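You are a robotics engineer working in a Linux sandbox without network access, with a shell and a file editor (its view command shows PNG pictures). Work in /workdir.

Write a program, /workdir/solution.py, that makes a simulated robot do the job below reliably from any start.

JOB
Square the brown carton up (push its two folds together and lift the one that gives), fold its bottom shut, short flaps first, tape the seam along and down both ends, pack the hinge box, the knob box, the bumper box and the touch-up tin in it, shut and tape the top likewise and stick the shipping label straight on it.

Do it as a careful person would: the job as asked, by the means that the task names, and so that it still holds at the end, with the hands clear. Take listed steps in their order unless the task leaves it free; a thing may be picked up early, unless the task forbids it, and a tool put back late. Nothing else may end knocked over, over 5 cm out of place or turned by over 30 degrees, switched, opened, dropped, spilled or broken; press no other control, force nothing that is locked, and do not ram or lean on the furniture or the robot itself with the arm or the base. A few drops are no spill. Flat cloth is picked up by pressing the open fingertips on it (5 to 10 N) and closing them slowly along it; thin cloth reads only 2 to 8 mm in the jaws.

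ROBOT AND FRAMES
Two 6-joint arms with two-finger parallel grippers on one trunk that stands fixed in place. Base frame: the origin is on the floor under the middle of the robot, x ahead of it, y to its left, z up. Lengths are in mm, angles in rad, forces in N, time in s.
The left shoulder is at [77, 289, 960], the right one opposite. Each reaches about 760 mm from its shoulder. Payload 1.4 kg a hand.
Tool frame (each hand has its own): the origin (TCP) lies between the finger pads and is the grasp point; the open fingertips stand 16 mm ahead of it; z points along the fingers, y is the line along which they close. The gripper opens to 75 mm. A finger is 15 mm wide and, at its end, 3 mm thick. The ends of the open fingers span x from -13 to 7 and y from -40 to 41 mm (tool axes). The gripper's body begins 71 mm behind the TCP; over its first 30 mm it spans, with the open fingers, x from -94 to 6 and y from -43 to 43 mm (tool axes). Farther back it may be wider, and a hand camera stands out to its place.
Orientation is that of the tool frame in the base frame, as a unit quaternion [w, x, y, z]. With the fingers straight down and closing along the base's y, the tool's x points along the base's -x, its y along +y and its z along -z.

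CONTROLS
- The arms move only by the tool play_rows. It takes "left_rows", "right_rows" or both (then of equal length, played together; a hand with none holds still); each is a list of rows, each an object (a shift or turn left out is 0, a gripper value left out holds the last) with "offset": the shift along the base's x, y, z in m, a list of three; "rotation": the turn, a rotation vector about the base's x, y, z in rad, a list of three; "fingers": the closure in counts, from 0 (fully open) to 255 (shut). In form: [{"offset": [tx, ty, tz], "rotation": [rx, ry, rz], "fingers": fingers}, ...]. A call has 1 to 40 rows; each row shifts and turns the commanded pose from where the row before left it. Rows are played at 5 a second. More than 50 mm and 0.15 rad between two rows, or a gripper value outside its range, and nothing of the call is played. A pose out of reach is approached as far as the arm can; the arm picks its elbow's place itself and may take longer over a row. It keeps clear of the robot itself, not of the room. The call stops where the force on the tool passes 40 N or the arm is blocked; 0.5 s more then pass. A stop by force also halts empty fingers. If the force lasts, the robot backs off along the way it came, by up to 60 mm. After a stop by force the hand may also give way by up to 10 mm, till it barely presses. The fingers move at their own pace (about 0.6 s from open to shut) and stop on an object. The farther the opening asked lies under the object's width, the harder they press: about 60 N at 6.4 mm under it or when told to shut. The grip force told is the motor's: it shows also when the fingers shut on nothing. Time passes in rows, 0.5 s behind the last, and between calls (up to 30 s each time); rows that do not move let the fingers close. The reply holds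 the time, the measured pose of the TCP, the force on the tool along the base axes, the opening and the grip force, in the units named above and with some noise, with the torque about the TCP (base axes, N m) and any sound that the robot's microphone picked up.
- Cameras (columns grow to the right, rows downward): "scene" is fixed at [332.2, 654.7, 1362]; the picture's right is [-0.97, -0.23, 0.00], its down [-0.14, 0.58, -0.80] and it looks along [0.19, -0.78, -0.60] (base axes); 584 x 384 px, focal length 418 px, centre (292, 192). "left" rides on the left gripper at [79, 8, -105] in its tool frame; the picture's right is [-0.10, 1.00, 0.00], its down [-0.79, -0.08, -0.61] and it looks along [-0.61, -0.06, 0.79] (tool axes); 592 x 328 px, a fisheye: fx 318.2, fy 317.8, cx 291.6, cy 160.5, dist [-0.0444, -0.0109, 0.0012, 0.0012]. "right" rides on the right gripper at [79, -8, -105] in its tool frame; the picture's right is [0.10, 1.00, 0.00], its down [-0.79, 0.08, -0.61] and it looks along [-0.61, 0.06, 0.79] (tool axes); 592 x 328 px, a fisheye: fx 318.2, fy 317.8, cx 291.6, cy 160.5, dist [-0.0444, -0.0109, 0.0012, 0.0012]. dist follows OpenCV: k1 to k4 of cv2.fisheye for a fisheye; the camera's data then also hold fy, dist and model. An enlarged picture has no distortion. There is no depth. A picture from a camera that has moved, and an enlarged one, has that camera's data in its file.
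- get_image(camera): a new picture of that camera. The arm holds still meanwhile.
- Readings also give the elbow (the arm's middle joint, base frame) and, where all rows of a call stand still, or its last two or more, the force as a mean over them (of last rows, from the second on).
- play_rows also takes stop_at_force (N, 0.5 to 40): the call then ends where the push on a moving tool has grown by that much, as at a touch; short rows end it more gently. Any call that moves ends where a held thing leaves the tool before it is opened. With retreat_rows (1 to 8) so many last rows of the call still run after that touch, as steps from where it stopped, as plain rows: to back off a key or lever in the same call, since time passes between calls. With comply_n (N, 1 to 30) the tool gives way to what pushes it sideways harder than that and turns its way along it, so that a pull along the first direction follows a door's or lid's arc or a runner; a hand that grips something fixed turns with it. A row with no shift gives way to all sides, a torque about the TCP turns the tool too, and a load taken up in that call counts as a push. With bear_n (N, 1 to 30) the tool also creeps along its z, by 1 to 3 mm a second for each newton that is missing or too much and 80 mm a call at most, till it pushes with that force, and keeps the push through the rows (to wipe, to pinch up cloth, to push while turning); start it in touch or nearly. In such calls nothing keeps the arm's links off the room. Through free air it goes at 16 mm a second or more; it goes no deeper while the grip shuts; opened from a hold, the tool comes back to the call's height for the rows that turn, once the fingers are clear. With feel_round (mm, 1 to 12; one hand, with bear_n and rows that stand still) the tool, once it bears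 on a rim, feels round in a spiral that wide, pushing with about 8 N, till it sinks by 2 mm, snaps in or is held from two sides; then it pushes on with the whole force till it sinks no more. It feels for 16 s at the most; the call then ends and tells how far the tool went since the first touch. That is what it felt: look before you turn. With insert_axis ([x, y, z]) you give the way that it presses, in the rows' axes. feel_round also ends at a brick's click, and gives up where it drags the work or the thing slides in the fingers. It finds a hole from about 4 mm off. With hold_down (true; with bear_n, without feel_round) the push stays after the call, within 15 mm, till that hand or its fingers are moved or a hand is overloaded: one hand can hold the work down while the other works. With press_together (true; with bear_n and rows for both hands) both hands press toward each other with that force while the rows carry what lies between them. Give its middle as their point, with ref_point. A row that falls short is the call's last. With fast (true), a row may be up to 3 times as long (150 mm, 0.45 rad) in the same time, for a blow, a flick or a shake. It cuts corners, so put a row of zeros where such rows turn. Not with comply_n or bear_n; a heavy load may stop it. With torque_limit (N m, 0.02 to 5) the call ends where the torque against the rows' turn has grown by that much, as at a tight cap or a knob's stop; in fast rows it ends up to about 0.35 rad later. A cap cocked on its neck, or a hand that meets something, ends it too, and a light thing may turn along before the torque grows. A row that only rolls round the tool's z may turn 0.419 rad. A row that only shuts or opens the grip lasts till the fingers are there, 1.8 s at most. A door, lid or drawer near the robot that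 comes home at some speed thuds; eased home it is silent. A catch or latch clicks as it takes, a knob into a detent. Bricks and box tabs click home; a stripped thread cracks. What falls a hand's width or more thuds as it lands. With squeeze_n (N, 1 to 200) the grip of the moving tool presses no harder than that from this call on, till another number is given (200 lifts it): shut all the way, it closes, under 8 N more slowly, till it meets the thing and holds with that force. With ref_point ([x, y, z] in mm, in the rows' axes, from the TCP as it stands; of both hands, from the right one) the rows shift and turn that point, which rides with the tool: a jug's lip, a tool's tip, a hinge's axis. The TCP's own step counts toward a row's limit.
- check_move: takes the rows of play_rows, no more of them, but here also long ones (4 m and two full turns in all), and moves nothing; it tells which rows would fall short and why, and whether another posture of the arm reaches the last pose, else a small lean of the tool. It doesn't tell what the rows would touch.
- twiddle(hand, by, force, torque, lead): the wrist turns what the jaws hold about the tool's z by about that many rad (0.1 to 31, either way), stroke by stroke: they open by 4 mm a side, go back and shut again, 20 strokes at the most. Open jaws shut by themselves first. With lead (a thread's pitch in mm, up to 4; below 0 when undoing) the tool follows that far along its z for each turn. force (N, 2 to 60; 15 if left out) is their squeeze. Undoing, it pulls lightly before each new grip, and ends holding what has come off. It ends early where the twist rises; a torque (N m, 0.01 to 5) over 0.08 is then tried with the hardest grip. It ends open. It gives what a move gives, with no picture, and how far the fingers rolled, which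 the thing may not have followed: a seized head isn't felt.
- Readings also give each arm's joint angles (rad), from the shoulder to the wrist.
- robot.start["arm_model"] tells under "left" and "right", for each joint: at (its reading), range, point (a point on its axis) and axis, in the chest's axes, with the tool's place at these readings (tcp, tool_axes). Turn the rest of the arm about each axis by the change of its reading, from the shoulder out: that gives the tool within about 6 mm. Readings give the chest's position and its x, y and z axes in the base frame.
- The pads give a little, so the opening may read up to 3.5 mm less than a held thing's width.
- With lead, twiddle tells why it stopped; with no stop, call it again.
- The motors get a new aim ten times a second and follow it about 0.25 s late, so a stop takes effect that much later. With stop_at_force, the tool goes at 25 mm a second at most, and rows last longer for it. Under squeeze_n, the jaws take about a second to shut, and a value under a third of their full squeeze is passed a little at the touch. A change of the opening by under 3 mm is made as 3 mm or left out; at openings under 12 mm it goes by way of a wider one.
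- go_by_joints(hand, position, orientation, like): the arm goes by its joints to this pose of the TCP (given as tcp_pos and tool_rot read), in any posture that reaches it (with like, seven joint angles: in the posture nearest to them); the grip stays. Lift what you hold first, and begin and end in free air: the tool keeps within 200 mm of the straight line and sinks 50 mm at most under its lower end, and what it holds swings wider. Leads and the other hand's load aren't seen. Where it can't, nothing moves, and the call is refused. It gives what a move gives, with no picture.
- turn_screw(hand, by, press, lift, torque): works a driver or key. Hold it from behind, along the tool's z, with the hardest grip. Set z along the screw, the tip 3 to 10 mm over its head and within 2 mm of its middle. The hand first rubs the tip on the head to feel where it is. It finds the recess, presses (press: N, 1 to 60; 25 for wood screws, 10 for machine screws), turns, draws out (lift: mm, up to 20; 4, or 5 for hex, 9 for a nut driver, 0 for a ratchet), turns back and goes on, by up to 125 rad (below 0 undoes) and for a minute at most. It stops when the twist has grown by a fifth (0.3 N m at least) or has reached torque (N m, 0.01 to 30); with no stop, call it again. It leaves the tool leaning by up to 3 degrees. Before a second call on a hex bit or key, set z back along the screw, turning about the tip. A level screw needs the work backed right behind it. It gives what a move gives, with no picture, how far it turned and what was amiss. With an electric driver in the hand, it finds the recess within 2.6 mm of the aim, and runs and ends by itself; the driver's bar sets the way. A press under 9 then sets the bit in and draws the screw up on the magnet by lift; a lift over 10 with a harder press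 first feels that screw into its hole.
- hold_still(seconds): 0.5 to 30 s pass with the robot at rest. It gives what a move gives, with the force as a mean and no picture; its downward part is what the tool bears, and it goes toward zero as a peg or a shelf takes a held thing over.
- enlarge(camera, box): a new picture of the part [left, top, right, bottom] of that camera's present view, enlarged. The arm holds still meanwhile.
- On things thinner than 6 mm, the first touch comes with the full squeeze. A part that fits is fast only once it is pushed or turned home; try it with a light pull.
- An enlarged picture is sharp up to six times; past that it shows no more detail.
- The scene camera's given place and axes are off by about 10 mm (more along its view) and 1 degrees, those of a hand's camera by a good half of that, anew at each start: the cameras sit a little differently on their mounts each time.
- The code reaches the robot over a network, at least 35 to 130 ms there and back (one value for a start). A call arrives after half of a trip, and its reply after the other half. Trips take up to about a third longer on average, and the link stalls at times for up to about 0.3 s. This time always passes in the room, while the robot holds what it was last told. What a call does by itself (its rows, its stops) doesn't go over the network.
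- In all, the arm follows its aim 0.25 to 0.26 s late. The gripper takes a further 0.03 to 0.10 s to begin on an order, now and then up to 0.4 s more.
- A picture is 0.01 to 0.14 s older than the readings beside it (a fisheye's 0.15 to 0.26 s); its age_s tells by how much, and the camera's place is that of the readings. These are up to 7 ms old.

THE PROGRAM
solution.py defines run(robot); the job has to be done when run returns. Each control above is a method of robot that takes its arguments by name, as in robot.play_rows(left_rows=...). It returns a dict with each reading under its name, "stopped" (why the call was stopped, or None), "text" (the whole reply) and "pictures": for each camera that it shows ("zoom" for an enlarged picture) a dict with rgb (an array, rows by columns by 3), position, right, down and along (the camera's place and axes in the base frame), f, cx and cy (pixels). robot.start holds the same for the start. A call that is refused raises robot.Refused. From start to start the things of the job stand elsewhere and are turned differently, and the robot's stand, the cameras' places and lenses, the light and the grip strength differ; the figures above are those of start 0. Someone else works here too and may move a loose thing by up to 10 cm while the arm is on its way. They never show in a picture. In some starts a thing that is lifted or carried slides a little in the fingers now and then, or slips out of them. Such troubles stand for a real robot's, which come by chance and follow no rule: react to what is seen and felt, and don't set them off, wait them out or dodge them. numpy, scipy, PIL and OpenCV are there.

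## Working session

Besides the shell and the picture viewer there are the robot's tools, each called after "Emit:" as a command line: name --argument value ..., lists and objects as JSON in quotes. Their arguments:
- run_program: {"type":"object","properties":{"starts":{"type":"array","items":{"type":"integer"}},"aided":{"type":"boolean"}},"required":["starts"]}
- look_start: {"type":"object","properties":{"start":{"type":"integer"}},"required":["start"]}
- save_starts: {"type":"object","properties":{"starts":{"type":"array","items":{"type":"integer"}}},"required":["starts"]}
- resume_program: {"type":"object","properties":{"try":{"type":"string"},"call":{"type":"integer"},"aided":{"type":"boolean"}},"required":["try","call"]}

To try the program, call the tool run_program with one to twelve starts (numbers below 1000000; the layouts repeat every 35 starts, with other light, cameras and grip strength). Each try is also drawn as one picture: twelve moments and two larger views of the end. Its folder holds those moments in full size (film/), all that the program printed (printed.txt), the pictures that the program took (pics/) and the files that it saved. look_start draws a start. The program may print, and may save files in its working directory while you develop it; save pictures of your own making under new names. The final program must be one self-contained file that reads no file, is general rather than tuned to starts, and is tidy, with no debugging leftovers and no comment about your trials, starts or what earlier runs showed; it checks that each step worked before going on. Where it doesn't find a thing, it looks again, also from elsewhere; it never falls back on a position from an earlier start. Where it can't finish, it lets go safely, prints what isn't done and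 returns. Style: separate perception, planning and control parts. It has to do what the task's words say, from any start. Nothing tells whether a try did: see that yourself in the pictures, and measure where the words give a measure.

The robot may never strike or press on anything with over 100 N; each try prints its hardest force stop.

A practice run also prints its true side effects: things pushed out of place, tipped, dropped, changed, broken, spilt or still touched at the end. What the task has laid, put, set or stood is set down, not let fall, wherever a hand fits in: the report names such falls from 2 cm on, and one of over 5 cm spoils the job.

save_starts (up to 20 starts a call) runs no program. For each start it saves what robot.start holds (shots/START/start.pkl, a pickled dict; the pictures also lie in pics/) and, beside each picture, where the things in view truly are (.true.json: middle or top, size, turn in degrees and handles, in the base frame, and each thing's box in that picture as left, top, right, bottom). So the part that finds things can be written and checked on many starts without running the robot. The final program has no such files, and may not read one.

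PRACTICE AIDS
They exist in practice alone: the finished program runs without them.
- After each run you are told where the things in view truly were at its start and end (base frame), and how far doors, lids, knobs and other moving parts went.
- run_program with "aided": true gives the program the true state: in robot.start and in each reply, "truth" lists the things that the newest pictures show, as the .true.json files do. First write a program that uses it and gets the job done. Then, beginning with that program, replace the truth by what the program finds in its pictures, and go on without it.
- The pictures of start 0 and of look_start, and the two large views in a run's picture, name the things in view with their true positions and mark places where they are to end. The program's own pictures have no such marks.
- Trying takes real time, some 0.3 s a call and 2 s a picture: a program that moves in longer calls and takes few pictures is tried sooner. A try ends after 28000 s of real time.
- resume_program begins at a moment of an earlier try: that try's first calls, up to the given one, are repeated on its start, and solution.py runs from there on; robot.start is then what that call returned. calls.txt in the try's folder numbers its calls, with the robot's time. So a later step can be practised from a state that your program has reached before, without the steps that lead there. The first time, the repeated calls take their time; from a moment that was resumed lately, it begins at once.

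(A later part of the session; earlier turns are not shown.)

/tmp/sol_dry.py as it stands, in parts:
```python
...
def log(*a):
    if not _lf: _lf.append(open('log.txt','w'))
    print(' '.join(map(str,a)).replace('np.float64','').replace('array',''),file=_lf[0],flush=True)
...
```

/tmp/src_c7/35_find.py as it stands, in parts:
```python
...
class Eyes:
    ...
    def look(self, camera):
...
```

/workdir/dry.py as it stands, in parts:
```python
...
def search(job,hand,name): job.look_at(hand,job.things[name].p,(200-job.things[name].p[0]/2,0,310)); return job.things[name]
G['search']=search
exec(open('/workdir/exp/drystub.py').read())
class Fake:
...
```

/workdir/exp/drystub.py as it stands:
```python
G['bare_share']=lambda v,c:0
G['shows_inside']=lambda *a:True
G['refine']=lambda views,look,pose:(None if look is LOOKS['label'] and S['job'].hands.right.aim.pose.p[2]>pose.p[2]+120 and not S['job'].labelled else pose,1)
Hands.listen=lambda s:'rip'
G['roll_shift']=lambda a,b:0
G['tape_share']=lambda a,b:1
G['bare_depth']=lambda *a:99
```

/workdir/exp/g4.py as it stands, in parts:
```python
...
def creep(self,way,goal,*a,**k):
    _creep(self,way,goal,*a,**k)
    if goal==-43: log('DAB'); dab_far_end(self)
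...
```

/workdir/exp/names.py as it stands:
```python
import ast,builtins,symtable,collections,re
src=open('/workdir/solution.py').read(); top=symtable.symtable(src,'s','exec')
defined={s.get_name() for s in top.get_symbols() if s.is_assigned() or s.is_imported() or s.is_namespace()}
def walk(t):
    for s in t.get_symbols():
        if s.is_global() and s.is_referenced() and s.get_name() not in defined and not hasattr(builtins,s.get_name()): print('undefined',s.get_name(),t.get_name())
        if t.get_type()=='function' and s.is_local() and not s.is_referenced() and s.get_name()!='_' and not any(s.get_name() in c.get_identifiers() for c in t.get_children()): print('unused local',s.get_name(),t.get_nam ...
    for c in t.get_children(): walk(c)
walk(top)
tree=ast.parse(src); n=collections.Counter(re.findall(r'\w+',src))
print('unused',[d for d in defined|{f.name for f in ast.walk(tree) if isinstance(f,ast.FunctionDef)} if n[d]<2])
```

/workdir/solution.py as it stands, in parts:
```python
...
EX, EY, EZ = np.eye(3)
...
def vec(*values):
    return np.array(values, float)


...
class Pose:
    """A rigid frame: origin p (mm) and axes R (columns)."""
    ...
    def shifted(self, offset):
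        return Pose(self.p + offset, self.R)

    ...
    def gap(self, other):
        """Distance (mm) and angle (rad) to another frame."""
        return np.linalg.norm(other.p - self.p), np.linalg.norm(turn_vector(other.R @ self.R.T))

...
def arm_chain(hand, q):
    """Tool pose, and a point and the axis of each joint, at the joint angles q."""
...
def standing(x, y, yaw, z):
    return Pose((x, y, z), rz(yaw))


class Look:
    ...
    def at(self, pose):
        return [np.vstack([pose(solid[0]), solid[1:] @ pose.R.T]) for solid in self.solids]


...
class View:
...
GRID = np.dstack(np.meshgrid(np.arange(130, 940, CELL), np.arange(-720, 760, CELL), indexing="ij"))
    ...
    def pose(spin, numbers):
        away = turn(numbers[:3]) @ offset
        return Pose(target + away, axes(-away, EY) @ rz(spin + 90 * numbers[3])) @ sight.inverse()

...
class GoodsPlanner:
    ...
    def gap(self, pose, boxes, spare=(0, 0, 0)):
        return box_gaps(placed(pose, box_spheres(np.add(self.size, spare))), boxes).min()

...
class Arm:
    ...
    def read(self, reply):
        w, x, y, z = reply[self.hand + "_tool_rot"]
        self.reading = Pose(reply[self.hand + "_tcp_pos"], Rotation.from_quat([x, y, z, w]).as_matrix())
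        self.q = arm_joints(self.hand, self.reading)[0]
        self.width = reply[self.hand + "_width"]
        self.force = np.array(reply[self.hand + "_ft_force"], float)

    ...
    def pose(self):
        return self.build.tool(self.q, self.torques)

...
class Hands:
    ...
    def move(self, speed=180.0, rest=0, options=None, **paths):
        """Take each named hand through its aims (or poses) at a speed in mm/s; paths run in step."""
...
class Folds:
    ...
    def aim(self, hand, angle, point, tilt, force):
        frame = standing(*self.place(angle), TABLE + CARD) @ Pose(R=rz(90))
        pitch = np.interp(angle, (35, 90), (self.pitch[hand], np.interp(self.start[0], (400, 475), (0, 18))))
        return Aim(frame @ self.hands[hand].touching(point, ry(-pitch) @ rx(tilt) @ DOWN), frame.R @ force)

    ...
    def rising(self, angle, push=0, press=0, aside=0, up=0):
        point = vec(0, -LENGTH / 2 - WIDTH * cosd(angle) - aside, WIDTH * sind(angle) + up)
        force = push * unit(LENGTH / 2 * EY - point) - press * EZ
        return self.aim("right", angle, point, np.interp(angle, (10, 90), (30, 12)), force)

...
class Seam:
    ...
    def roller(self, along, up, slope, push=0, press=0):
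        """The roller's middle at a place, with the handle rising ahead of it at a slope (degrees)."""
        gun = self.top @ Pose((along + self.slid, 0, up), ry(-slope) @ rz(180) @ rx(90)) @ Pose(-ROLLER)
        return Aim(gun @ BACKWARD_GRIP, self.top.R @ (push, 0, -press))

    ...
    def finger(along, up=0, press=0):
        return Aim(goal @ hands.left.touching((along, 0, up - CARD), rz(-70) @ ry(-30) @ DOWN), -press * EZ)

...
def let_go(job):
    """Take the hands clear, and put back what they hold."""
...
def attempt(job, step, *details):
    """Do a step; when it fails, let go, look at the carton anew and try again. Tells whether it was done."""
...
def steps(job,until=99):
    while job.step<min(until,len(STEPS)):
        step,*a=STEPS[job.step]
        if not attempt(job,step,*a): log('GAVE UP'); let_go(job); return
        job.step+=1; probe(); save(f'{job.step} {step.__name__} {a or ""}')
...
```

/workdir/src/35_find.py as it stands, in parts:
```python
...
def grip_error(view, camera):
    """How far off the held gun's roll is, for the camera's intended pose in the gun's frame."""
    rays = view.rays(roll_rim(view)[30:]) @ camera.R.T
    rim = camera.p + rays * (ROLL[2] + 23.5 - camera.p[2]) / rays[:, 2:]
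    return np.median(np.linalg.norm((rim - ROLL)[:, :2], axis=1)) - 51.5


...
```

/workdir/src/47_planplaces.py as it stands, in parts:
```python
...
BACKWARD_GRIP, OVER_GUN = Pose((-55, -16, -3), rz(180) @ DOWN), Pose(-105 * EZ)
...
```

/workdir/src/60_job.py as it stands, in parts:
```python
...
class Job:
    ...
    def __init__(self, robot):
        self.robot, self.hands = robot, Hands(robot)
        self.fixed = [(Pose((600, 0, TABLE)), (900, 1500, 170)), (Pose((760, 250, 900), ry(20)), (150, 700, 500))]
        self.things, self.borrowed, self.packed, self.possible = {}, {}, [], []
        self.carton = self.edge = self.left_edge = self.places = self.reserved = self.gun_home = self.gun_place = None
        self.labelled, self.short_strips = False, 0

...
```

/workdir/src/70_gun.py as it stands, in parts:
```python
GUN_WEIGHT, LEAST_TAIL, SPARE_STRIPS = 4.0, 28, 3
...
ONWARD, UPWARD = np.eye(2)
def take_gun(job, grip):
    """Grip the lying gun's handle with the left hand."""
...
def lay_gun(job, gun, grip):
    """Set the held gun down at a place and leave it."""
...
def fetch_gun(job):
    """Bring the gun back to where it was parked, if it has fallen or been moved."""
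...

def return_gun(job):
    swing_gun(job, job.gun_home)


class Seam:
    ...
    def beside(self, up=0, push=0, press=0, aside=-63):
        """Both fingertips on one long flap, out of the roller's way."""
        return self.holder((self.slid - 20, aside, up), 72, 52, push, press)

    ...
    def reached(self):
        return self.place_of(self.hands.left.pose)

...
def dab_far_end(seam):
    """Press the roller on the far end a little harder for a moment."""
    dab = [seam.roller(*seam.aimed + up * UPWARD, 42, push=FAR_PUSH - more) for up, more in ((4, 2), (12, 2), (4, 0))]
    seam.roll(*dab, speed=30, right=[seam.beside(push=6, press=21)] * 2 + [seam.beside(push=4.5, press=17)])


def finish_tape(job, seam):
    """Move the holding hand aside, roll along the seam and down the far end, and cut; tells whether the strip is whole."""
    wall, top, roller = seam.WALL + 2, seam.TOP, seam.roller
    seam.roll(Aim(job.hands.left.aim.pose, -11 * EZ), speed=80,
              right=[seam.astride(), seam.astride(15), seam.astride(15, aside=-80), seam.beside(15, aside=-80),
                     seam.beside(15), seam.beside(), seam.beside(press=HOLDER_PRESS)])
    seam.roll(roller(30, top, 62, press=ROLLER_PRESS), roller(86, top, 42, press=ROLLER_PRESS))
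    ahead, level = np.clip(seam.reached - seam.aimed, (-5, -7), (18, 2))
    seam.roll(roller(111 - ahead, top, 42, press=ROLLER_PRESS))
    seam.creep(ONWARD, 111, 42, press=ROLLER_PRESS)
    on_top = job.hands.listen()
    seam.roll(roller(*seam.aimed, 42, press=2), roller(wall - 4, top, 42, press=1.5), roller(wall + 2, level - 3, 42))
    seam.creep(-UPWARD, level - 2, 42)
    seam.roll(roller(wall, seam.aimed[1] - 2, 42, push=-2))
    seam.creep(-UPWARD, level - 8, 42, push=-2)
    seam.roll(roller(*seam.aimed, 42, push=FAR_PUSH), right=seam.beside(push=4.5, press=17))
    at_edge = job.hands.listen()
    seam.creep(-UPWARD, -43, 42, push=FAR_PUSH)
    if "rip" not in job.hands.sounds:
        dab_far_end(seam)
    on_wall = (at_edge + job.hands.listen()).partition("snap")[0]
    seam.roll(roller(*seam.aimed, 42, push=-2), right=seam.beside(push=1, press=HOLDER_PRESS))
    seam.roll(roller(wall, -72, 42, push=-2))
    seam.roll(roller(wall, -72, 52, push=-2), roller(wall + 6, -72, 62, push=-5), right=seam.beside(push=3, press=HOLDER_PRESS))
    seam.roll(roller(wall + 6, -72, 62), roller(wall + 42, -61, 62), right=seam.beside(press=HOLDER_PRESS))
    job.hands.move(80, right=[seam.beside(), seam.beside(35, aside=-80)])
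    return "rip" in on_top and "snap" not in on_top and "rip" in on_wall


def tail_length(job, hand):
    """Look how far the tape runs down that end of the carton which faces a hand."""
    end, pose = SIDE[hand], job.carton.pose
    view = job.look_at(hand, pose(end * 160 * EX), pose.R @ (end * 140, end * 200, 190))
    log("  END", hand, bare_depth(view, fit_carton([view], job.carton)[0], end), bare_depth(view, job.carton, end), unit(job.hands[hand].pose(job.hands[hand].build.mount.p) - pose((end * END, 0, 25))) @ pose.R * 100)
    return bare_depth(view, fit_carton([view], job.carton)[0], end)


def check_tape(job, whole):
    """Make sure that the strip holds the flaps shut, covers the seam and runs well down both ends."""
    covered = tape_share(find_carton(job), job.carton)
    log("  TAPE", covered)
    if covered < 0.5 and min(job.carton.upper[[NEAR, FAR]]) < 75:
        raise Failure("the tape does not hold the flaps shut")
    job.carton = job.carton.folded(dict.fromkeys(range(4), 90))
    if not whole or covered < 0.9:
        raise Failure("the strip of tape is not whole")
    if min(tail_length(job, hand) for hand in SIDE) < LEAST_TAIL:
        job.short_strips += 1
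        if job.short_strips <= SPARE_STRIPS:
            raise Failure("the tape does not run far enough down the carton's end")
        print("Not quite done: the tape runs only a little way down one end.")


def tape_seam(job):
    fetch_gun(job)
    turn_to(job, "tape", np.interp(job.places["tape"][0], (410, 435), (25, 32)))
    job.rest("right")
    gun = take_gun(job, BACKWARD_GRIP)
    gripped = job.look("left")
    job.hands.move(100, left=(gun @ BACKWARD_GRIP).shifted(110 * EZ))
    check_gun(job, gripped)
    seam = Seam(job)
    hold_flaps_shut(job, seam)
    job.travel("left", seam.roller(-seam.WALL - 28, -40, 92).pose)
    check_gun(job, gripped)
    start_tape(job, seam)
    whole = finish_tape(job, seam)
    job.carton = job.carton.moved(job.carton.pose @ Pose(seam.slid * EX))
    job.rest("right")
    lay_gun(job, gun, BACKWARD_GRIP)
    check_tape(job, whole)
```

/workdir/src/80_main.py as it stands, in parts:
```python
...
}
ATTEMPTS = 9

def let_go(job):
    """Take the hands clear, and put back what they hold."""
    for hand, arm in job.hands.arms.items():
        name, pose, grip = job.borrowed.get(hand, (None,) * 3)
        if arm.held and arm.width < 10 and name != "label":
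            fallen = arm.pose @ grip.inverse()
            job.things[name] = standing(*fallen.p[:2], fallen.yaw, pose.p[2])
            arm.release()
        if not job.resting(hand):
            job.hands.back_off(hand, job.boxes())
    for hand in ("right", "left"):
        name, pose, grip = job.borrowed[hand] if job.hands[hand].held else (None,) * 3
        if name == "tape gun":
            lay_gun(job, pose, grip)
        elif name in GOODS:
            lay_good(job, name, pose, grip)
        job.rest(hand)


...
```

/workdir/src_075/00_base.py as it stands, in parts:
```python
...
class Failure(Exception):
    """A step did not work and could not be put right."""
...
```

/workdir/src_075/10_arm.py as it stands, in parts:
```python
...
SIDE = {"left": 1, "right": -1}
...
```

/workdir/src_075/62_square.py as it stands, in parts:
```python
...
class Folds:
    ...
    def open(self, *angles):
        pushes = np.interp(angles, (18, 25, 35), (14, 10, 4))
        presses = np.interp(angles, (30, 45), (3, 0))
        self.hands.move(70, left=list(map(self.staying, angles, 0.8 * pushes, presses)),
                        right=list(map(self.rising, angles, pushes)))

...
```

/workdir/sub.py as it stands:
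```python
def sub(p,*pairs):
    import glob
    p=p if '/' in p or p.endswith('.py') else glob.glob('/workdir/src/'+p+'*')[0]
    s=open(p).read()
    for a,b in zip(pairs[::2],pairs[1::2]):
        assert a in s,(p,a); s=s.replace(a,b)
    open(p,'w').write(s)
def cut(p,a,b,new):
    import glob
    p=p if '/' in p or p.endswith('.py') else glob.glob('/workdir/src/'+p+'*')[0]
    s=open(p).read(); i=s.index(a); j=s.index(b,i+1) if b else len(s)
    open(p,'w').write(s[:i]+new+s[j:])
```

```bash
cd /workdir && PYTHONPATH=. python3 - <<'E'
from sub import *
sub('70','seam.creep(-UPWARD, level - 8, 42, push=-2)','seam.creep(-UPWARD, level - 13, 42, push=-2)',
 'right=seam.beside(push=4.5, press=17))\n    at_edge','right=seam.beside(push=5.2, press=19.5))\n    at_edge',
 '[seam.beside(push=4.5, press=17)])','[seam.beside(push=5.2, press=19.5)])',
 '    if "rip" not in job.hands.sounds:\n','    if "rip" not in job.hands.sounds and seam.reached[0] > wall - 10:\n',
 '''    if not whole or covered < 0.9:
        raise Failure("the strip of tape is not whole")
    if min(tail_length(job, hand) for hand in SIDE) < LEAST_TAIL:
        job.short_strips += 1
        if job.short_strips <= SPARE_STRIPS:
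            raise Failure("the tape does not run far enough down the carton's end")
        print("Not quite done: the tape runs only a little way down one end.")
''','''    job.strips += 1
    if covered < 0.9 or (not whole and job.strips <= SPARE_STRIPS):
        raise Failure("the strip of tape is not whole")
    if min(tail_length(job, hand) for hand in SIDE) < LEAST_TAIL:
        if job.strips <= SPARE_STRIPS:
            raise Failure("the tape does not run far enough down the carton's end")
        print("Not quite done: the tape runs only a little way down one end.")
    job.strips = 0
''',
 '''    gun = take_gun(job, BACKWARD_GRIP)
    gripped = job.look("left")
''','''    gun, gripped = take_gun_to_tape(job)
''',
 '''def return_gun(job):''','''def take_gun_to_tape(job):
    """Grip the gun just behind its head, anew if the grip is seen to be off; gives its place and that picture."""
    gun, view = take_gun(job, BACKWARD_GRIP), job.look("left")
    for _ in range(2):
        log("  GRIP", grip_error(view, BACKWARD_GRIP @ job.hands.left.build.mount))
        if abs(grip_error(view, BACKWARD_GRIP @ job.hands.left.build.mount)) < 5.5:
            break
        lay_gun(job, gun, BACKWARD_GRIP)
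        search(job, "left", "tape gun")
        fetch_gun(job)
        gun, view = take_gun(job, BACKWARD_GRIP), job.look("left")
    return gun, view


def return_gun(job):''')
sub('60','self.labelled, self.short_strips','self.labelled, self.strips')
sub('80','''            lay_gun(job, pose, grip)
''','''            lay_gun(job, pose, grip)
            search(job, hand, name)
''','ATTEMPTS = 9','ATTEMPTS = 10')
open('exp/drystub.py','a').write("G['grip_error']=lambda *a:0\n")
E
sed -n '/^def locate/,/^def /p;/^def within/,/^def /p' src/35_find.py; cat dry.py | head -60; ls exp | tr '\n' ' '
```

```text
def within(pose, distance):
    return np.linalg.norm(GRID - pose.p[:2], axis=2) < distance


def table_map(views, look, height):
def locate(views, look, allowed=True):
    """The pose of a thing that stands on the table, or None, and how well it fits: the best of several likely places."""
    votes, found = table_map(views, look, look.height + look.solids[0][0, 2]), {0: (None, 0)}
    for _ in range(3):
        place, score = best_place(votes, look, range(-look.period // 2, look.period // 2, 10), allowed)
        if score < 0.4:
            break
        rough = standing(*place, look.height)
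        pose, share = refine(views, look, rough)
        log("   LOC", place, round(score, 2), round(share, 2))
        if pose:
            found[score + share] = pose, share
        allowed = allowed & ~within(rough, 50)
    return found[max(found)]


def clear_of(boxes):
#!/usr/bin/env python3
"""Kinematic dry run of solution.py against a fake robot: dry.py [layout]"""
import os,sys,pickle,runpy,re,glob,shutil,json,time
os.environ['OMP_NUM_THREADS']=os.environ['OPENBLAS_NUM_THREADS']='1'
import numpy as np
from scipy.spatial.transform import Rotation as Ro
K=int(sys.argv[1]) if sys.argv[1:] else 8; D=f'/tmp/dry{K}'
shutil.rmtree(D,ignore_errors=True); os.makedirs(D); os.chdir(D)
G=runpy.run_path(os.environ.get('SOL','/workdir/solution.py')); G=G['run'].__globals__; S=G['_S']; globals().update({k:v for k,v in G.items() if not k.startswith('__')})
def truths(k): return {t['name']:t for f in glob.glob(f'/workdir/shots/{k}/pics/*.true.json') for t in json.load(open(f))['things']}
def flat_truth(T):
    t=T.get('brown carton inside') 
    if t: return np.r_[vec(*t['top'][:2])+45*vec(-sind(t['yaw']),cosd(t['yaw'])),t['yaw']]
    t=T['brown carton left wall']; yaw=np.degrees(np.arctan2(-t['axis'][1],-t['axis'][0]))-90
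    return np.r_[vec(*t['centre'][:2])+35*vec(cosd(yaw),sind(yaw)),yaw]
OFF={'orange':(0,0),'green':(50,58),'red':(110,0),'yellow':(170,58)}
BLK={2:(320,-508),8:(320,-558),12:(270,-508),15:(320,-558),20:(320,-508),26:(270,-608),29:(270,-608),34:(320,-558)}
GUN={4:(466,502,5),8:(444,402,5),12:(394,452,5),14:(544,352,5),17:(567,451,12),20:(468,454,12),22:(609,521,7),24:(510,574,6),26:(378,322,1),28:(688,427,5),29:(386,358,3),30:(398,342,5)}
def survey(job):
    k=K; T=truths(k); b=[np.array(T[c+' profile block']['centre'][:2])-o for c,o in OFF.items() if c+' profile block' in T]; b=b[0] if b else vec(*BLK[k])
    for h in SIDE: a=job.hands[h]; a.q=vec(*REST[h]); a.reading=arm_chain(h,a.q)[0]; a.restart()
    job.edge=b[0]-95; job.left_edge=b[1]+1075; l=T['shipping label']; job.things['label']=Pose(l['centre'],rz(l['yaw']+90))
    foot=standing(*{**pickle.load(open('/workdir/exp/leaf.pkl','rb')),26:(590,104,2),29:(642,-16,0),22:(822,216,-2),17:(766,192,-2)}[k],TABLE)
    job.fixed=[(foot @ Pose(R=ry(LEAFLET_LEAN)) @ Pose(np.multiply(LEAFLET, (0.5, 0, 0.5))), LEAFLET),(Pose((b[0]+110,b[1]+58,740)),(210,26,90)),(Pose((b[0]+130,b[1]-187,740)),(360,400,90))]
    for n in GOODS: job.things[n]=Pose(T[n]['centre'],rz(T[n]['yaw']))
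    job.carton=lying_carton(*flat_truth(T)); job.things['tape gun']=standing(*GUN.get(k,(b[0]+134,b[1]+960,5)),769)
    job.places,job.reserved=work_places(job.edge,job.things['tape gun'].p,foot.p)
G['STEPS'][0]=(survey,)
G['refine']=lambda views,look,pose:(pose,1); G['fit_carton']=lambda views,c:(c,1)
def search(job,hand,name): job.look_at(hand,job.things[name].p,(200-job.things[name].p[0]/2,0,310)); return job.things[name]
G['search']=search
exec(open('/workdir/exp/drystub.py').read())
class Fake:
    class Refused(Exception): pass
    def __init__(s):
        s.start=pickle.load(open(f'/workdir/shots/{K}/start.pkl','rb')); s.start['text']=''; s.start['stopped']=None; s.rows=0
    def __getattr__(s,k):
        def f(**kw):
            r=dict(s.start); s.rows+=max(len(kw.get('left_rows',[])),len(kw.get('right_rows',[])))
            for h,a in S['job'].hands.arms.items():
                q=a.build.joints(a.aim.pose)[0]; p=arm_chain(h,q-a.build.twist(weight_torques(h,q)))[0]
                r[h+'_tcp_pos']=p.p; r[h+'_tool_rot']=np.roll(Ro.from_matrix(p.R).as_quat(),1); r[h+'_width']=a.width if a.aim.fingers is None else a.aim.fingers
                if kw.get('squeeze_n')==35 and h=='right' or a.load[1]: r[h+'_width']=a.opening-21.5 if h=='right' else 21
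                if h=="right" and a.opening==30 and a.width<1 and a.aim.fingers is None: r[h+"_width"]=0
                if kw.get('squeeze_n')==200 and h=='left' and a.aim.fingers==0 and a.opening==65: r[h+'_width']=21
            return r
        return f
G['DRY']=True; bad={}
def note(kind,v):
    k=(S['job'].step+1,STEPS[S['job'].step][0].__name__[:9]); d=bad.setdefault(k,{}); d[kind]=min(round(float(v),2 if abs(v)<3 else None),d.get(kind,99))
def j(self,pose):
    q,m=self.build.joints(pose)
    if m<0.04: note('TIGHT'+self.hand[0],m); log('TIGHT',self.hand,round(m,2),q*100,pose.p)
    return q
Arm.joints_for=j
cf=Arm.command_for
def c(self,aim,*a):
    r=cf(self,aim,*a); job=S['job']; H=job.hands; c.n+=1
    if c.n%3: return r
    sp={h:placed(a.build.seat,arm_spheres(h,a.build.joints(a.aim.pose)[0],a.width if a.aim.fingers is None else a.aim.fingers,a.held)) for h,a in H.arms.items()}
all.py b57.py b57b.py c1.py c10.py c11.py c12.py c13.py c14.py c15.py c16.py c17.py c18.py c19.py c2.py c3.py c4.py c5.py c6.py c7.py c8.py c9.py cn.py dev.py dg.py drystub.py e1.py e10.py e11.py e12.py e13.py e14.py e15.py e16.py e17.py e18.py e19.py e2.py e20.py e21.py e22.py e23.py e24.py e25.py e26.py e27.py e28.py e29.py e3.py e30.py e31.py e32.py e33.py e34.py e35.py e36.py e37.py e38.py e39.py e3b.py e3c.py e4.py e40.py e41.py e5.py e5b.py e6.py e7.py e8.py e9.py edge.py ends.py far.py fc.py fr.py free.py g1.py g2.py g3.py g4.py gc.py gt.py h1.py je.py keys.py keys2.py kin.py lay.py lay2.py leaf.pkl lib0.py m.py names.py p1.py p10.py p11.py p12.py p13.py p14.py p2.py p3.py p4.py p5.py p57.py p6.py p7.py p8.py p9.py plan.py rim.py rr.py rr2.py s1.py s2.py s3.py s4.py s5.py s6.py s7.py s8.py s9.py sh.py sl.py st.py stub.py t.py t2.py tb.py tp.py tr.py vs.py w.py wl.py wl2.py wl3.py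 
```

```bash
cd /workdir && ./release && cp solution.py /tmp/before.py && awk 'length>120 && !/^ +(log|probe)\(/{print substr(FILENAME,5,2)":"$0}' src/*.py; cat exp/g3.py; sed -n '/^def steps/,/^def /p' exp/dev.py
```

```text
2546 lines; longest 129
30:           "table": (0, 181, 0, 0.13, 0.62, 1.25), "white": (0, 181, 0, 0.13, 1.3, 9), "dark": (0, 181, 0, 0.4, 0, 0.62)}
30:        fingers = [[(x, side * (width / 2 + y), z) for z, xs, ys in ((16, (6.5, -9), (0, 3.5)), (-30, (6.5, -55), (0, 10)),
30:                                                                     (-66, (6.5, -94), (0, 29))) for x in xs for y in ys]
30:        clear = np.min([sampled(mask, points + k * outward) for mask, k in ((own, -1.5), (backdrop, 3.5), (backdrop, 5))], 0)
35:    place, doubt, share = match(views, look, lambda x: look.at(standing(*x, pose.p[2])), vec(*pose.p[:2], pose.yaw), (15,) * 3)
35:    """The pose of a thing that stands on the table, or None, and how well it fits: the best of several likely places."""
35:    place, _ = best_place(steps[0] - np.median(steps[0], 1, keepdims=True), foot, range(-30, 31, 2), GRID[..., 0] > edge + 250)
35:    return min([np.divide(*np.nanpercentile(light, (10, 90))) for light in lights if np.isfinite(light).sum() > 30] + [1])
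35:                        np.vstack([ray @ camera.R.T for ray, camera in zip(rays, cameras)]), lying_carton(*x[:3]).solids)
40:    """How much room a tool pose leaves to joint limits, the other arm and obstacles: 1 is plenty, below 0 too little."""
45:        leans = sorted(itertools.product(range(-48, 49, 12), (0, -9, 9)), key=lambda lean: abs(lean[0]) + 3 * abs(lean[1]))
45:        points = sorted((corner * shares for shares in itertools.product((0, 0.35, 0.7, 1), repeat=2)), key=np.linalg.norm)
45:        styles = [(32, 0, points[0])] + [(0, roll, point) for point in points[1:] for roll in (60, -60, 90, -90, 30, -30)]
47:    """A place near the gun's own, out of the carton's way, where its handle can be gripped either way round; or None."""
50:        self.strained = command.gap(arm_chain(self.hand, reading)[0])[0] > np.clip(6 * np.linalg.norm(aim.force), 38, 90)
60:    """Look from both sides where the carton is, and whether in the expected or another possible state; gives the views."""
60:        views += [job.look_at(hand, job.carton.pose.p, np.multiply(offset, (1, side, 1))) for hand, side in SIDE.items()]
62:    hands.move(80, right=[rising(135, 0, 3), rising(120, 0, 2), rising(105, 0, 1), rising(92), rising(90, aside=40, up=20)])
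65:    and the tool's axes, in the carton's frame, at some angles. The hands' pushes are balanced, since the carton is light.
65:            pushes[hand].append(way * 1000 * torque / radius * np.clip((angle - carton.upper[flap]) / 20, 0, 1) - press * EZ)
65:    """Lay the long flaps down in turn, while the other hand steadies the carton; they spring back to stand half shut."""
70:    """Move the holding hand aside, roll along the seam and down the far end, and cut; tells whether the strip is whole."""
70:    seam.roll(roller(wall, -72, 52, push=-2), roller(wall + 6, -72, 62, push=-5), right=seam.beside(push=3, press=HOLDER_PRESS))
75:    hands.move(45, rest=1, right=[pose @ touch] + drawn([pose.blend(goal, share) @ touch for share in (0, 0.2, 0.6, 1)], 4, 2.4))
78:        hands.move(50, rest=2, left=[finger(last), finger(last, 14), finger(along, 14), finger(along), finger(along, press=8)])
def misplace(job,yaw,push):
    H=job.hands; cands=[standing(x,y,yaw,769) for x in range(800,400,-20) for y in np.arange(job.left_edge-80,330,-30)]
    others=job.surroundings('tape gun')+job.carton.panels
    for p in cands:
        g=box_gaps(placed(p,gun_spheres()),others).min()>15 and box_gaps(placed(p.shifted(push*EX),gun_spheres()),others).min()>15 and gun_grip(job,[job.things['tape gun'],p],[BACKWARD_GRIP]+FORWARD_GRIPS)
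        if g: break
    H.move(100,left=(take_gun(job,g)@g).shifted(25*EZ)); lay_gun(job,p,g); log('LAID',p.p,yaw)
    if push:
        H.left.prepare(PAD,ROLL_SPAN); touch=H.left.touching(ROLL+26*EZ,rz(15-yaw)@ry(-35)@DOWN)
        while H.left.build.joints((p@touch).shifted(push*EX+45*EZ))[1]<0.15 or H.left.build.joints((p@touch).shifted(push*EX))[1]<0.15: push-=10
        old=globals()['gun_drags']; globals()['gun_drags']=lambda j:iter([(touch,p.shifted(push*EX))])
        attempt(job,drag_gun); globals()['gun_drags']=old; log('PUSHED',push)
        search(job,'left','tape gun'); log('AT',job.things['tape gun'].p,job.things['tape gun'].yaw)
    if not DRY: job.things['tape gun']=standing(380,280,-60,769)
    job.rest('left')
def main(robot,job,H):
    steps(job,3)
    for yaw,push in ((-145,130),(100,60)):
        misplace(job,yaw,push)
        log('FETCHED',attempt(job,fetch_gun),job.things['tape gun'].gap(job.gun_place))
    attempt(job,return_gun); job.rest('left')
def steps(job,until=99):
    while job.step<min(until,len(STEPS)):
        step,*a=STEPS[job.step]
        if not attempt(job,step,*a): log('GAVE UP'); let_go(job); return
        job.step+=1; probe(); save(f'{job.step} {step.__name__} {a or ""}')
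def run(robot):
```

```bash
cd /workdir && PYTHONPATH=. python3 - <<'E'
from sub import *
sub('30','"white": (0, 181, 0, 0.13, 1.3, 9), "dark"','"white": (0, 181, 0, 0.13, 1.3, 9),\n           "dark"',
'''        fingers = [[(x, side * (width / 2 + y), z) for z, xs, ys in ((16, (6.5, -9), (0, 3.5)), (-30, (6.5, -55), (0, 10)),
                                                                     (-66, (6.5, -94), (0, 29))) for x in xs for y in ys]''',
'''        fingers = [[(x, side * (width / 2 + y), z)
                    for z, xs, ys in ((16, (6.5, -9), (0, 3.5)), (-30, (6.5, -55), (0, 10)), (-66, (6.5, -94), (0, 29)))
                    for x in xs for y in ys]''',
'points + k * outward) for mask, k in ((own, -1.5)','points + k * outward)\n                        for mask, k in ((own, -1.5)')
sub('35','lambda x: look.at(standing(*x, pose.p[2])), vec(*pose.p[:2], pose.yaw), (15,) * 3)','lambda x: look.at(standing(*x, pose.p[2])),\n                                vec(*pose.p[:2], pose.yaw), (15,) * 3)',
'The pose of a thing that stands on the table, or None,','The pose of a thing on the table, or None,',
'foot, range(-30, 31, 2), GRID','foot, range(-30, 31, 2),\n                          GRID',
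'(10, 90))) for light in lights if','(10, 90)))\n                for light in lights if',
'zip(rays, cameras)]), lying_carton','zip(rays, cameras)]),\n                        lying_carton')
sub('40','How much room a tool pose leaves to joint limits','The room that a tool pose leaves to joint limits','and obstacles: 1 is plenty, below 0 too little','and obstacles: 1 is plenty, 0 is none')
sub('45','(0, -9, 9)), key=','(0, -9, 9)),\n                       key=','repeat=2)), key=np.linalg.norm)','repeat=2)),\n                        key=np.linalg.norm)',
'[(0, roll, point) for point in points[1:] for roll','[(0, roll, point) for point in points[1:]\n                                         for roll')
sub('47',"A place near the gun's own, out of the carton's way, where its handle can be gripped either way round; or None.","A place near the gun's own, out of the carton's way, where it can be gripped either way round; or None.")
sub('50','self.strained = command.gap(arm_chain(self.hand, reading)[0])[0] > np.clip(6 * np.linalg.norm(aim.force), 38, 90)','self.strained = (command.gap(arm_chain(self.hand, reading)[0])[0]\n                         > np.clip(6 * np.linalg.norm(aim.force), 38, 90))')
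sub('60','Look from both sides where the carton is, and whether in the expected or another possible state; gives the views.','Look from both sides where the carton is, and in which of its possible states; gives the views.',
'(1, side, 1))) for hand, side in SIDE.items()]','(1, side, 1)))\n                  for hand, side in SIDE.items()]')
sub('62','rising(105, 0, 1), rising(92), rising(90, aside=40','rising(105, 0, 1), rising(92),\n                          rising(90, aside=40')
sub('65',"The hands' pushes are balanced, since the carton is light.","The pushes are balanced, since the carton is light.",
'/ 20, 0, 1) - press * EZ)','/ 20, 0, 1)\n                                - press * EZ)',
'while the other hand steadies the carton; they spring back to stand half shut.','while the other hand steadies the carton; they spring back to half shut.')
sub('70','and cut; tells whether the strip is whole.','and cut; tells if the strip is whole.',
'roller(wall + 6, -72, 62, push=-5), right=','roller(wall + 6, -72, 62, push=-5),\n              right=')
sub('75','hands.move(45, rest=1, right=[pose @ touch] + drawn','hands.move(45, rest=1,\n               right=[pose @ touch] + drawn')
sub('78','hands.move(50, rest=2, left=[finger(last)','hands.move(50, rest=2,\n                   left=[finger(last)')
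E
./release; python3 - <<'E'
import ast
def d(f):
    t=ast.parse(open(f).read())
    for n in ast.walk(t):
        if isinstance(n,(ast.FunctionDef,ast.ClassDef,ast.Module)) and ast.get_docstring(n): n.body[0].value.value=''
    return ast.dump(t)
print(d('/tmp/before.py')==d('/workdir/solution.py'))
E
awk 'length>120' solution.py; python3 exp/names.py | grep -v 'unused local'
cat > exp/g5.py <<'E'
def main(robot,job,H):
    steps(job,3)
    for off in (-38,14):
        job.things['tape gun']=job.things['tape gun']@Pose(off*EX)
        def trial(job):
            gun,v=take_gun_to_tape(job); log('FINAL',grip_error(v,BACKWARD_GRIP@H.left.build.mount))
            H.move(100,left=(gun@BACKWARD_GRIP).shifted(110*EZ))
        log('TRIED',off,attempt(job,trial)); let_go(job)
E
./mk g5
```

```text
2563 lines; longest 120
True
unused ['__getitem__', '__call__', '__matmul__']
8 done 3 rows 321 calls 41 cpu 1 
```

Emit:
run_program --starts '[98,72]'

```text
start 98: the program ran to its end; ended at 382 s after 222 calls; force stops 0; side effects: none; picture: runs/078_start98/film.png
truly, at the start (base frame, mm): hinge box middle [601.0, -407.0, 762.0], turned 10.0 degrees; brown carton inside top [460.0, 185.0, 828.0], turned -72.0 degrees; knob box middle [575.0, -127.0, 765.0], turned 0.0 degrees; bumper box middle [569.0, -233.0, 754.0], turned -24.0 degrees; touch-up tin middle [494.0, -345.0, 758.0], turned -119.0 degrees; shipping label middle [775.0, -266.0, 815.0], turned -99.0 degrees; brown carton left bottom flap middle [406.0, 205.0, 749.0], turned to 0.0 degrees (shut 90.0, open 0.0); brown carton front bottom flap middle [413.0, 170.0, 742.0], turned to 0.0 degrees (shut 90.0, open 0.0); brown carton back bottom flap middle [465.0, 9.0, 752.0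], turned to 0.0 degrees (shut 90.0, open 0.0); brown carton left wall middle [491.0, 233.0, 749.0], turned to 2.0 degrees (shut 90.0, open 0.0); orange profile block middle [470.0, -558.0, 761.0], turned -90.0 degrees; brown carton right bottom flap middle [480.0, -24.0, 745.0], turned to -0.0 degrees (shut 90.0, open 0.0); green profile block middle [520.0, -500.0, 761.0], turned -90.0 degrees; brown carton back wall middle [554.0, 37.0, 752.0], turned to 178.0 degrees (shut 90.0, open 0.0); brown carton left top flap middle [577.0, 260.0, 749.0], turned to 0.0 degrees (shut 90.0, open 0.0); brown carton front top flap middle [592.0, 228.0, 742.0], turned to 0.0 degrees (shut 90.0, open 0.0)
truly, at the end (base frame, mm): brown carton middle [485.0, 148.0, 742.0], turned -84.0 degrees; hinge box middle [601.0, -407.0, 762.0], turned 10.0 degrees; brown carton inside top [440.0, 143.0, 828.0], turned -84.0 degrees; knob box middle [422.0, -296.0, 765.0], turned 61.0 degrees; bumper box middle [423.0, -478.0, 754.0], turned 0.0 degrees; touch-up tin middle [494.0, -345.0, 758.0], turned -119.0 degrees; shipping label middle [775.0, -266.0, 815.0], turned -99.0 degrees; green profile block middle [520.0, -500.0, 761.0], turned -90.0 degrees; orange profile block middle [470.0, -558.0, 761.0], turned -90.0 degrees; brown carton right bottom flap middle [415.0, -65.0, 745.0], turned to 0.0 degrees (shut 90.0, open 0.0); brown carton back bottom flap middle [408.0, -31.0, 752.0], turned to 0.0 degrees (shut 90.0, open 0.0)
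truly, parts that move: brown carton left bottom flap turns from 90 (shut) to 0 (open) degrees: 0 at the start, 0 to 0 on the way, 0 at the end; brown carton front bottom flap turns from 90 (shut) to 0 (open) degrees: 0 at the start, 0 to 0.1 on the way, 0.1 at the end; brown carton back bottom flap turns from 90 (shut) to 0 (open) degrees: 0 at the start, 0 to 0 on the way, 0 at the end; brown carton left wall turns from 90 (shut) to 0 (open) degrees: 2 at the start, 2 to 2 on the way, 2 at the end; brown carton right bottom flap turns from 90 (shut) to 0 (open) degrees: -0 at the start, -0 to -0 on the way, 0 at the end; brown carton back wall turns from 90 (shut) to 0 (open) degrees: 178 at the start, 178 to 178 on the way, 178 at the end; brown carton left top flap turns from 90 (shut) to 0 (open) degrees: 0 at the start, 0 to 0 on the way, 0 at the end; brown carton front top flap turns from 90 (shut) to 0 (open) degrees: 0 at the start, 0 to 0 on the way, 0 at the end

start 72: the program ran to its end; ended at 353 s after 200 calls; force stops 0; side effects: none; picture: runs/078_start72/film.png
truly, at the start (base frame, mm): hinge box middle [303.0, -149.0, 762.0], turned -165.0 degrees; brown carton inside top [362.0, 238.0, 828.0], turned -100.0 degrees; knob box middle [581.0, -60.0, 765.0], turned -48.0 degrees; bumper box middle [452.0, -286.0, 754.0], turned 20.0 degrees; touch-up tin middle [343.0, -253.0, 758.0], turned 106.0 degrees; shipping label middle [632.0, -204.0, 815.0], turned -91.0 degrees; orange profile block middle [320.0, -458.0, 761.0], turned -90.0 degrees; green profile block middle [370.0, -400.0, 761.0], turned -90.0 degrees; brown carton back bottom flap middle [284.0, 80.0, 752.0], turned to 0.0 degrees (shut 90.0, open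 0.0); brown carton front bottom flap middle [313.0, 247.0, 742.0], turned to 0.0 degrees (shut 90.0, open 0.0); brown carton back wall middle [376.0, 63.0, 752.0], turned to 178.0 degrees (shut 90.0, open 0.0); red profile block middle [430.0, -458.0, 761.0], turned -90.0 degrees; brown carton right bottom flap middle [281.0, 44.0, 745.0], turned to -0.0 degrees (shut 90.0, open 0.0); brown carton left bottom flap middle [323.0, 281.0, 749.0], turned to 0.0 degrees (shut 90.0, open 0.0); brown carton right wall middle [370.0, 28.0, 745.0], turned to 2.0 degrees (shut 90.0, open 0.0); brown carton left wall middle [412.0, 265.0, 749.0], turned to 2.0 degrees (shut 90.0, open 0.0)
truly, at the end (base frame, mm): brown carton middle [406.0, 231.0, 742.0], turned -100.0 degrees; hinge box middle [268.0, -382.0, 762.0], turned -179.0 degrees; brown carton inside top [362.0, 238.0, 828.0], turned -100.0 degrees; knob box middle [273.0, -185.0, 765.0], turned 150.0 degrees; bumper box middle [452.0, -286.0, 754.0], turned 20.0 degrees; touch-up tin middle [343.0, -253.0, 758.0], turned 106.0 degrees; shipping label middle [632.0, -204.0, 815.0], turned -91.0 degrees; green profile block middle [370.0, -400.0, 761.0], turned -90.0 degrees; orange profile block middle [320.0, -458.0, 761.0], turned -90.0 degrees; red profile block middle [430.0, -458.0, 761.0], turned -90.0 degrees; yellow profile block middle [490.0, -400.0, 761.0], turned -90.0 degrees; brown carton left bottom flap middle [323.0, 281.0, 749.0], turned to 0.0 degrees (shut 90.0, open 0.0); red tape gun middle [444.0, 529.0, 769.0], turned -30.0 degrees; brown carton front bottom flap middle [313.0, 247.0, 742.0], turned to 0.0 degrees (shut 90.0, open 0.0); purple profile block middle [540.0, -458.0, 761.0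], turned -90.0 degrees; brown carton left wall middle [412.0, 265.0, 749.0], turned to 2.0 degrees (shut 90.0, open 0.0)
truly, parts that move: brown carton back bottom flap turns from 90 (shut) to 0 (open) degrees: 0 at the start, 0 to 0 on the way, 0 at the end; brown carton front bottom flap turns from 90 (shut) to 0 (open) degrees: 0 at the start, 0 to 0 on the way, 0 at the end; brown carton back wall turns from 90 (shut) to 0 (open) degrees: 178 at the start, 178 to 178 on the way, 178 at the end; brown carton right bottom flap turns from 90 (shut) to 0 (open) degrees: -0 at the start, -0 to -0 on the way, -0 at the end; brown carton left bottom flap turns from 90 (shut) to 0 (open) degrees: 0 at the start, 0 to 0 on the way, 0 at the end; brown carton right wall turns from 90 (shut) to 0 (open) degrees: 2 at the start, 2 to 2 on the way, 2 at the end; brown carton left wall turns from 90 (shut) to 0 (open) degrees: 2 at the start, 2 to 2 on the way, 2 at the end; brown carton back top flap turns from 90 (shut) to 0 (open) degrees: 0 at the start, 0 to 0 on the way, 0 at the end
```

```bash
cd /workdir; for s in 98 72; do awk '/^#/{n=substr($1,2)} /== 3/{on=1} on&&!/^#/{print n": "$0}' runs/078_start$s/log.txt | cut -c1-150; echo; done
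```

```text
161: == 3 park_gun  at call 161 t269.2 cpu 25 real 300
162:    APP tape gun (([-0.3, -1.3,  0. ]), (-0.8)) 0.79
170:   GRIP -33.81660484888168
176:    LOC [562. 468. -50.] 0.66 0.83
176:    LOC [594. 408.  80.] 0.51 0.65
176:    LOC [630. 448. 170.] 0.42 0.54
179:    APP tape gun (([ 0. , -0.7,  0. ]), (-0.2)) 0.91
187:   GRIP -0.24996099109841197
187: FINAL -0.24996099109841197
190: TRIED -38 True
197:    LOC [578. 448. -50.] 0.67 0.82
197:    LOC [610. 388.  80.] 0.53 0.68
197:    LOC [ 646.  436. -180.] 0.45 0.59
201:    APP tape gun (([-7.7, 10.5,  0. ]), (-0.2)) 0.91
209:   GRIP -0.1497085093816537
209: FINAL -0.1497085093816537
212: TRIED 14 True
219:    LOC [582. 448. -50.] 0.68 0.77
219:    LOC [622. 388.  90.] 0.61 0.7
219:    LOC [ 650.  440. -170.] 0.5 0.59

139: == 3 park_gun  at call 139 t232.8 cpu 21 real 255
140:    APP tape gun (([ 4.3, -2.8,  0. ]), (-0.1)) 0.8
148:   GRIP -30.1355684032883
154:    LOC [462. 528. -30.] 0.78 0.9
154:    LOC [510. 484.  90.] 0.54 0.79
154:    LOC [ 534.  536. -170.] 0.5 0.79
157:    APP tape gun (([ 0.6, -0. ,  0. ]), (-0.1)) 0.92
164:   GRIP 0.7557094926094976
164: FINAL 0.7557094926094976
167: TRIED -38 True
176:    LOC [458. 528. -30.] 0.83 0.92
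176:    LOC [518. 484. 100.] 0.63 0.86
176:    LOC [ 534.  536. -170.] 0.57 0.86
180:    APP tape gun (([-11.5,   5.5,   0. ]), (-0.0)) 0.92
187:   GRIP 1.8764770948676954
187: FINAL 1.8764770948676954
190: TRIED 14 True
197:    LOC [458. 528. -30.] 0.83 0.92
197:    LOC [514. 484. 100.] 0.62 0.85
197:    LOC [ 530.  540. -160.] 0.57 0.85
```

```bash
cd /workdir && NODRY=1 ./mk all && (./dry.py 28 2>&1 | tail -4 & ./dry.py 8 2>&1 | tail -4; wait) | cut -c1-400; ./release && python3 exp/names.py | grep -v 'unused local'; grep -n "log(\|probe(\|traceback\|pickle\|open(" solution.py; sed -n 1,25p solution.py; cp solution.py release_079.py; rm -rf src_079; cp -r src src_079
```

```text
8 done 23 rows 3788 calls 417 cpu 59 
28 done 23 rows 3923 calls 480 cpu 63 8 fold_flap: EASE -0.13 TIGHTr 0.01
2563 lines; longest 120
unused ['__call__', '__matmul__', '__getitem__']
440:# A tint is log(red / green) and log(green / blue), taken against the table's grey, and so is the light.
461:        tint, green = -np.diff(np.log(self.colour), axis=2), self.colour[..., 1]
673:        steps = np.gradient(from_above(view, np.where(view.depth < 0.2, np.log(view.light), np.nan), TABLE))
1737:    def open(self, *angles):
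1760:        folds.open(*angles)
1779:        folds.open(start)
1781:        folds.open(*np.maximum(angles, start))
"""Erect, tape, pack, close and label a carton with two soft arms."""
import contextlib
import copy
import functools
import itertools

import cv2
import numpy as np
from scipy import ndimage
from scipy.spatial.distance import cdist
from scipy.spatial.transform import Rotation, Slerp

# ----------------------------------------------------------------------------
# Geometry
# ----------------------------------------------------------------------------

EX, EY, EZ = np.eye(3)
RANDOM = np.random.default_rng(0)


class Failure(Exception):
    """A step did not work and could not be put right."""


def vec(*values):
```

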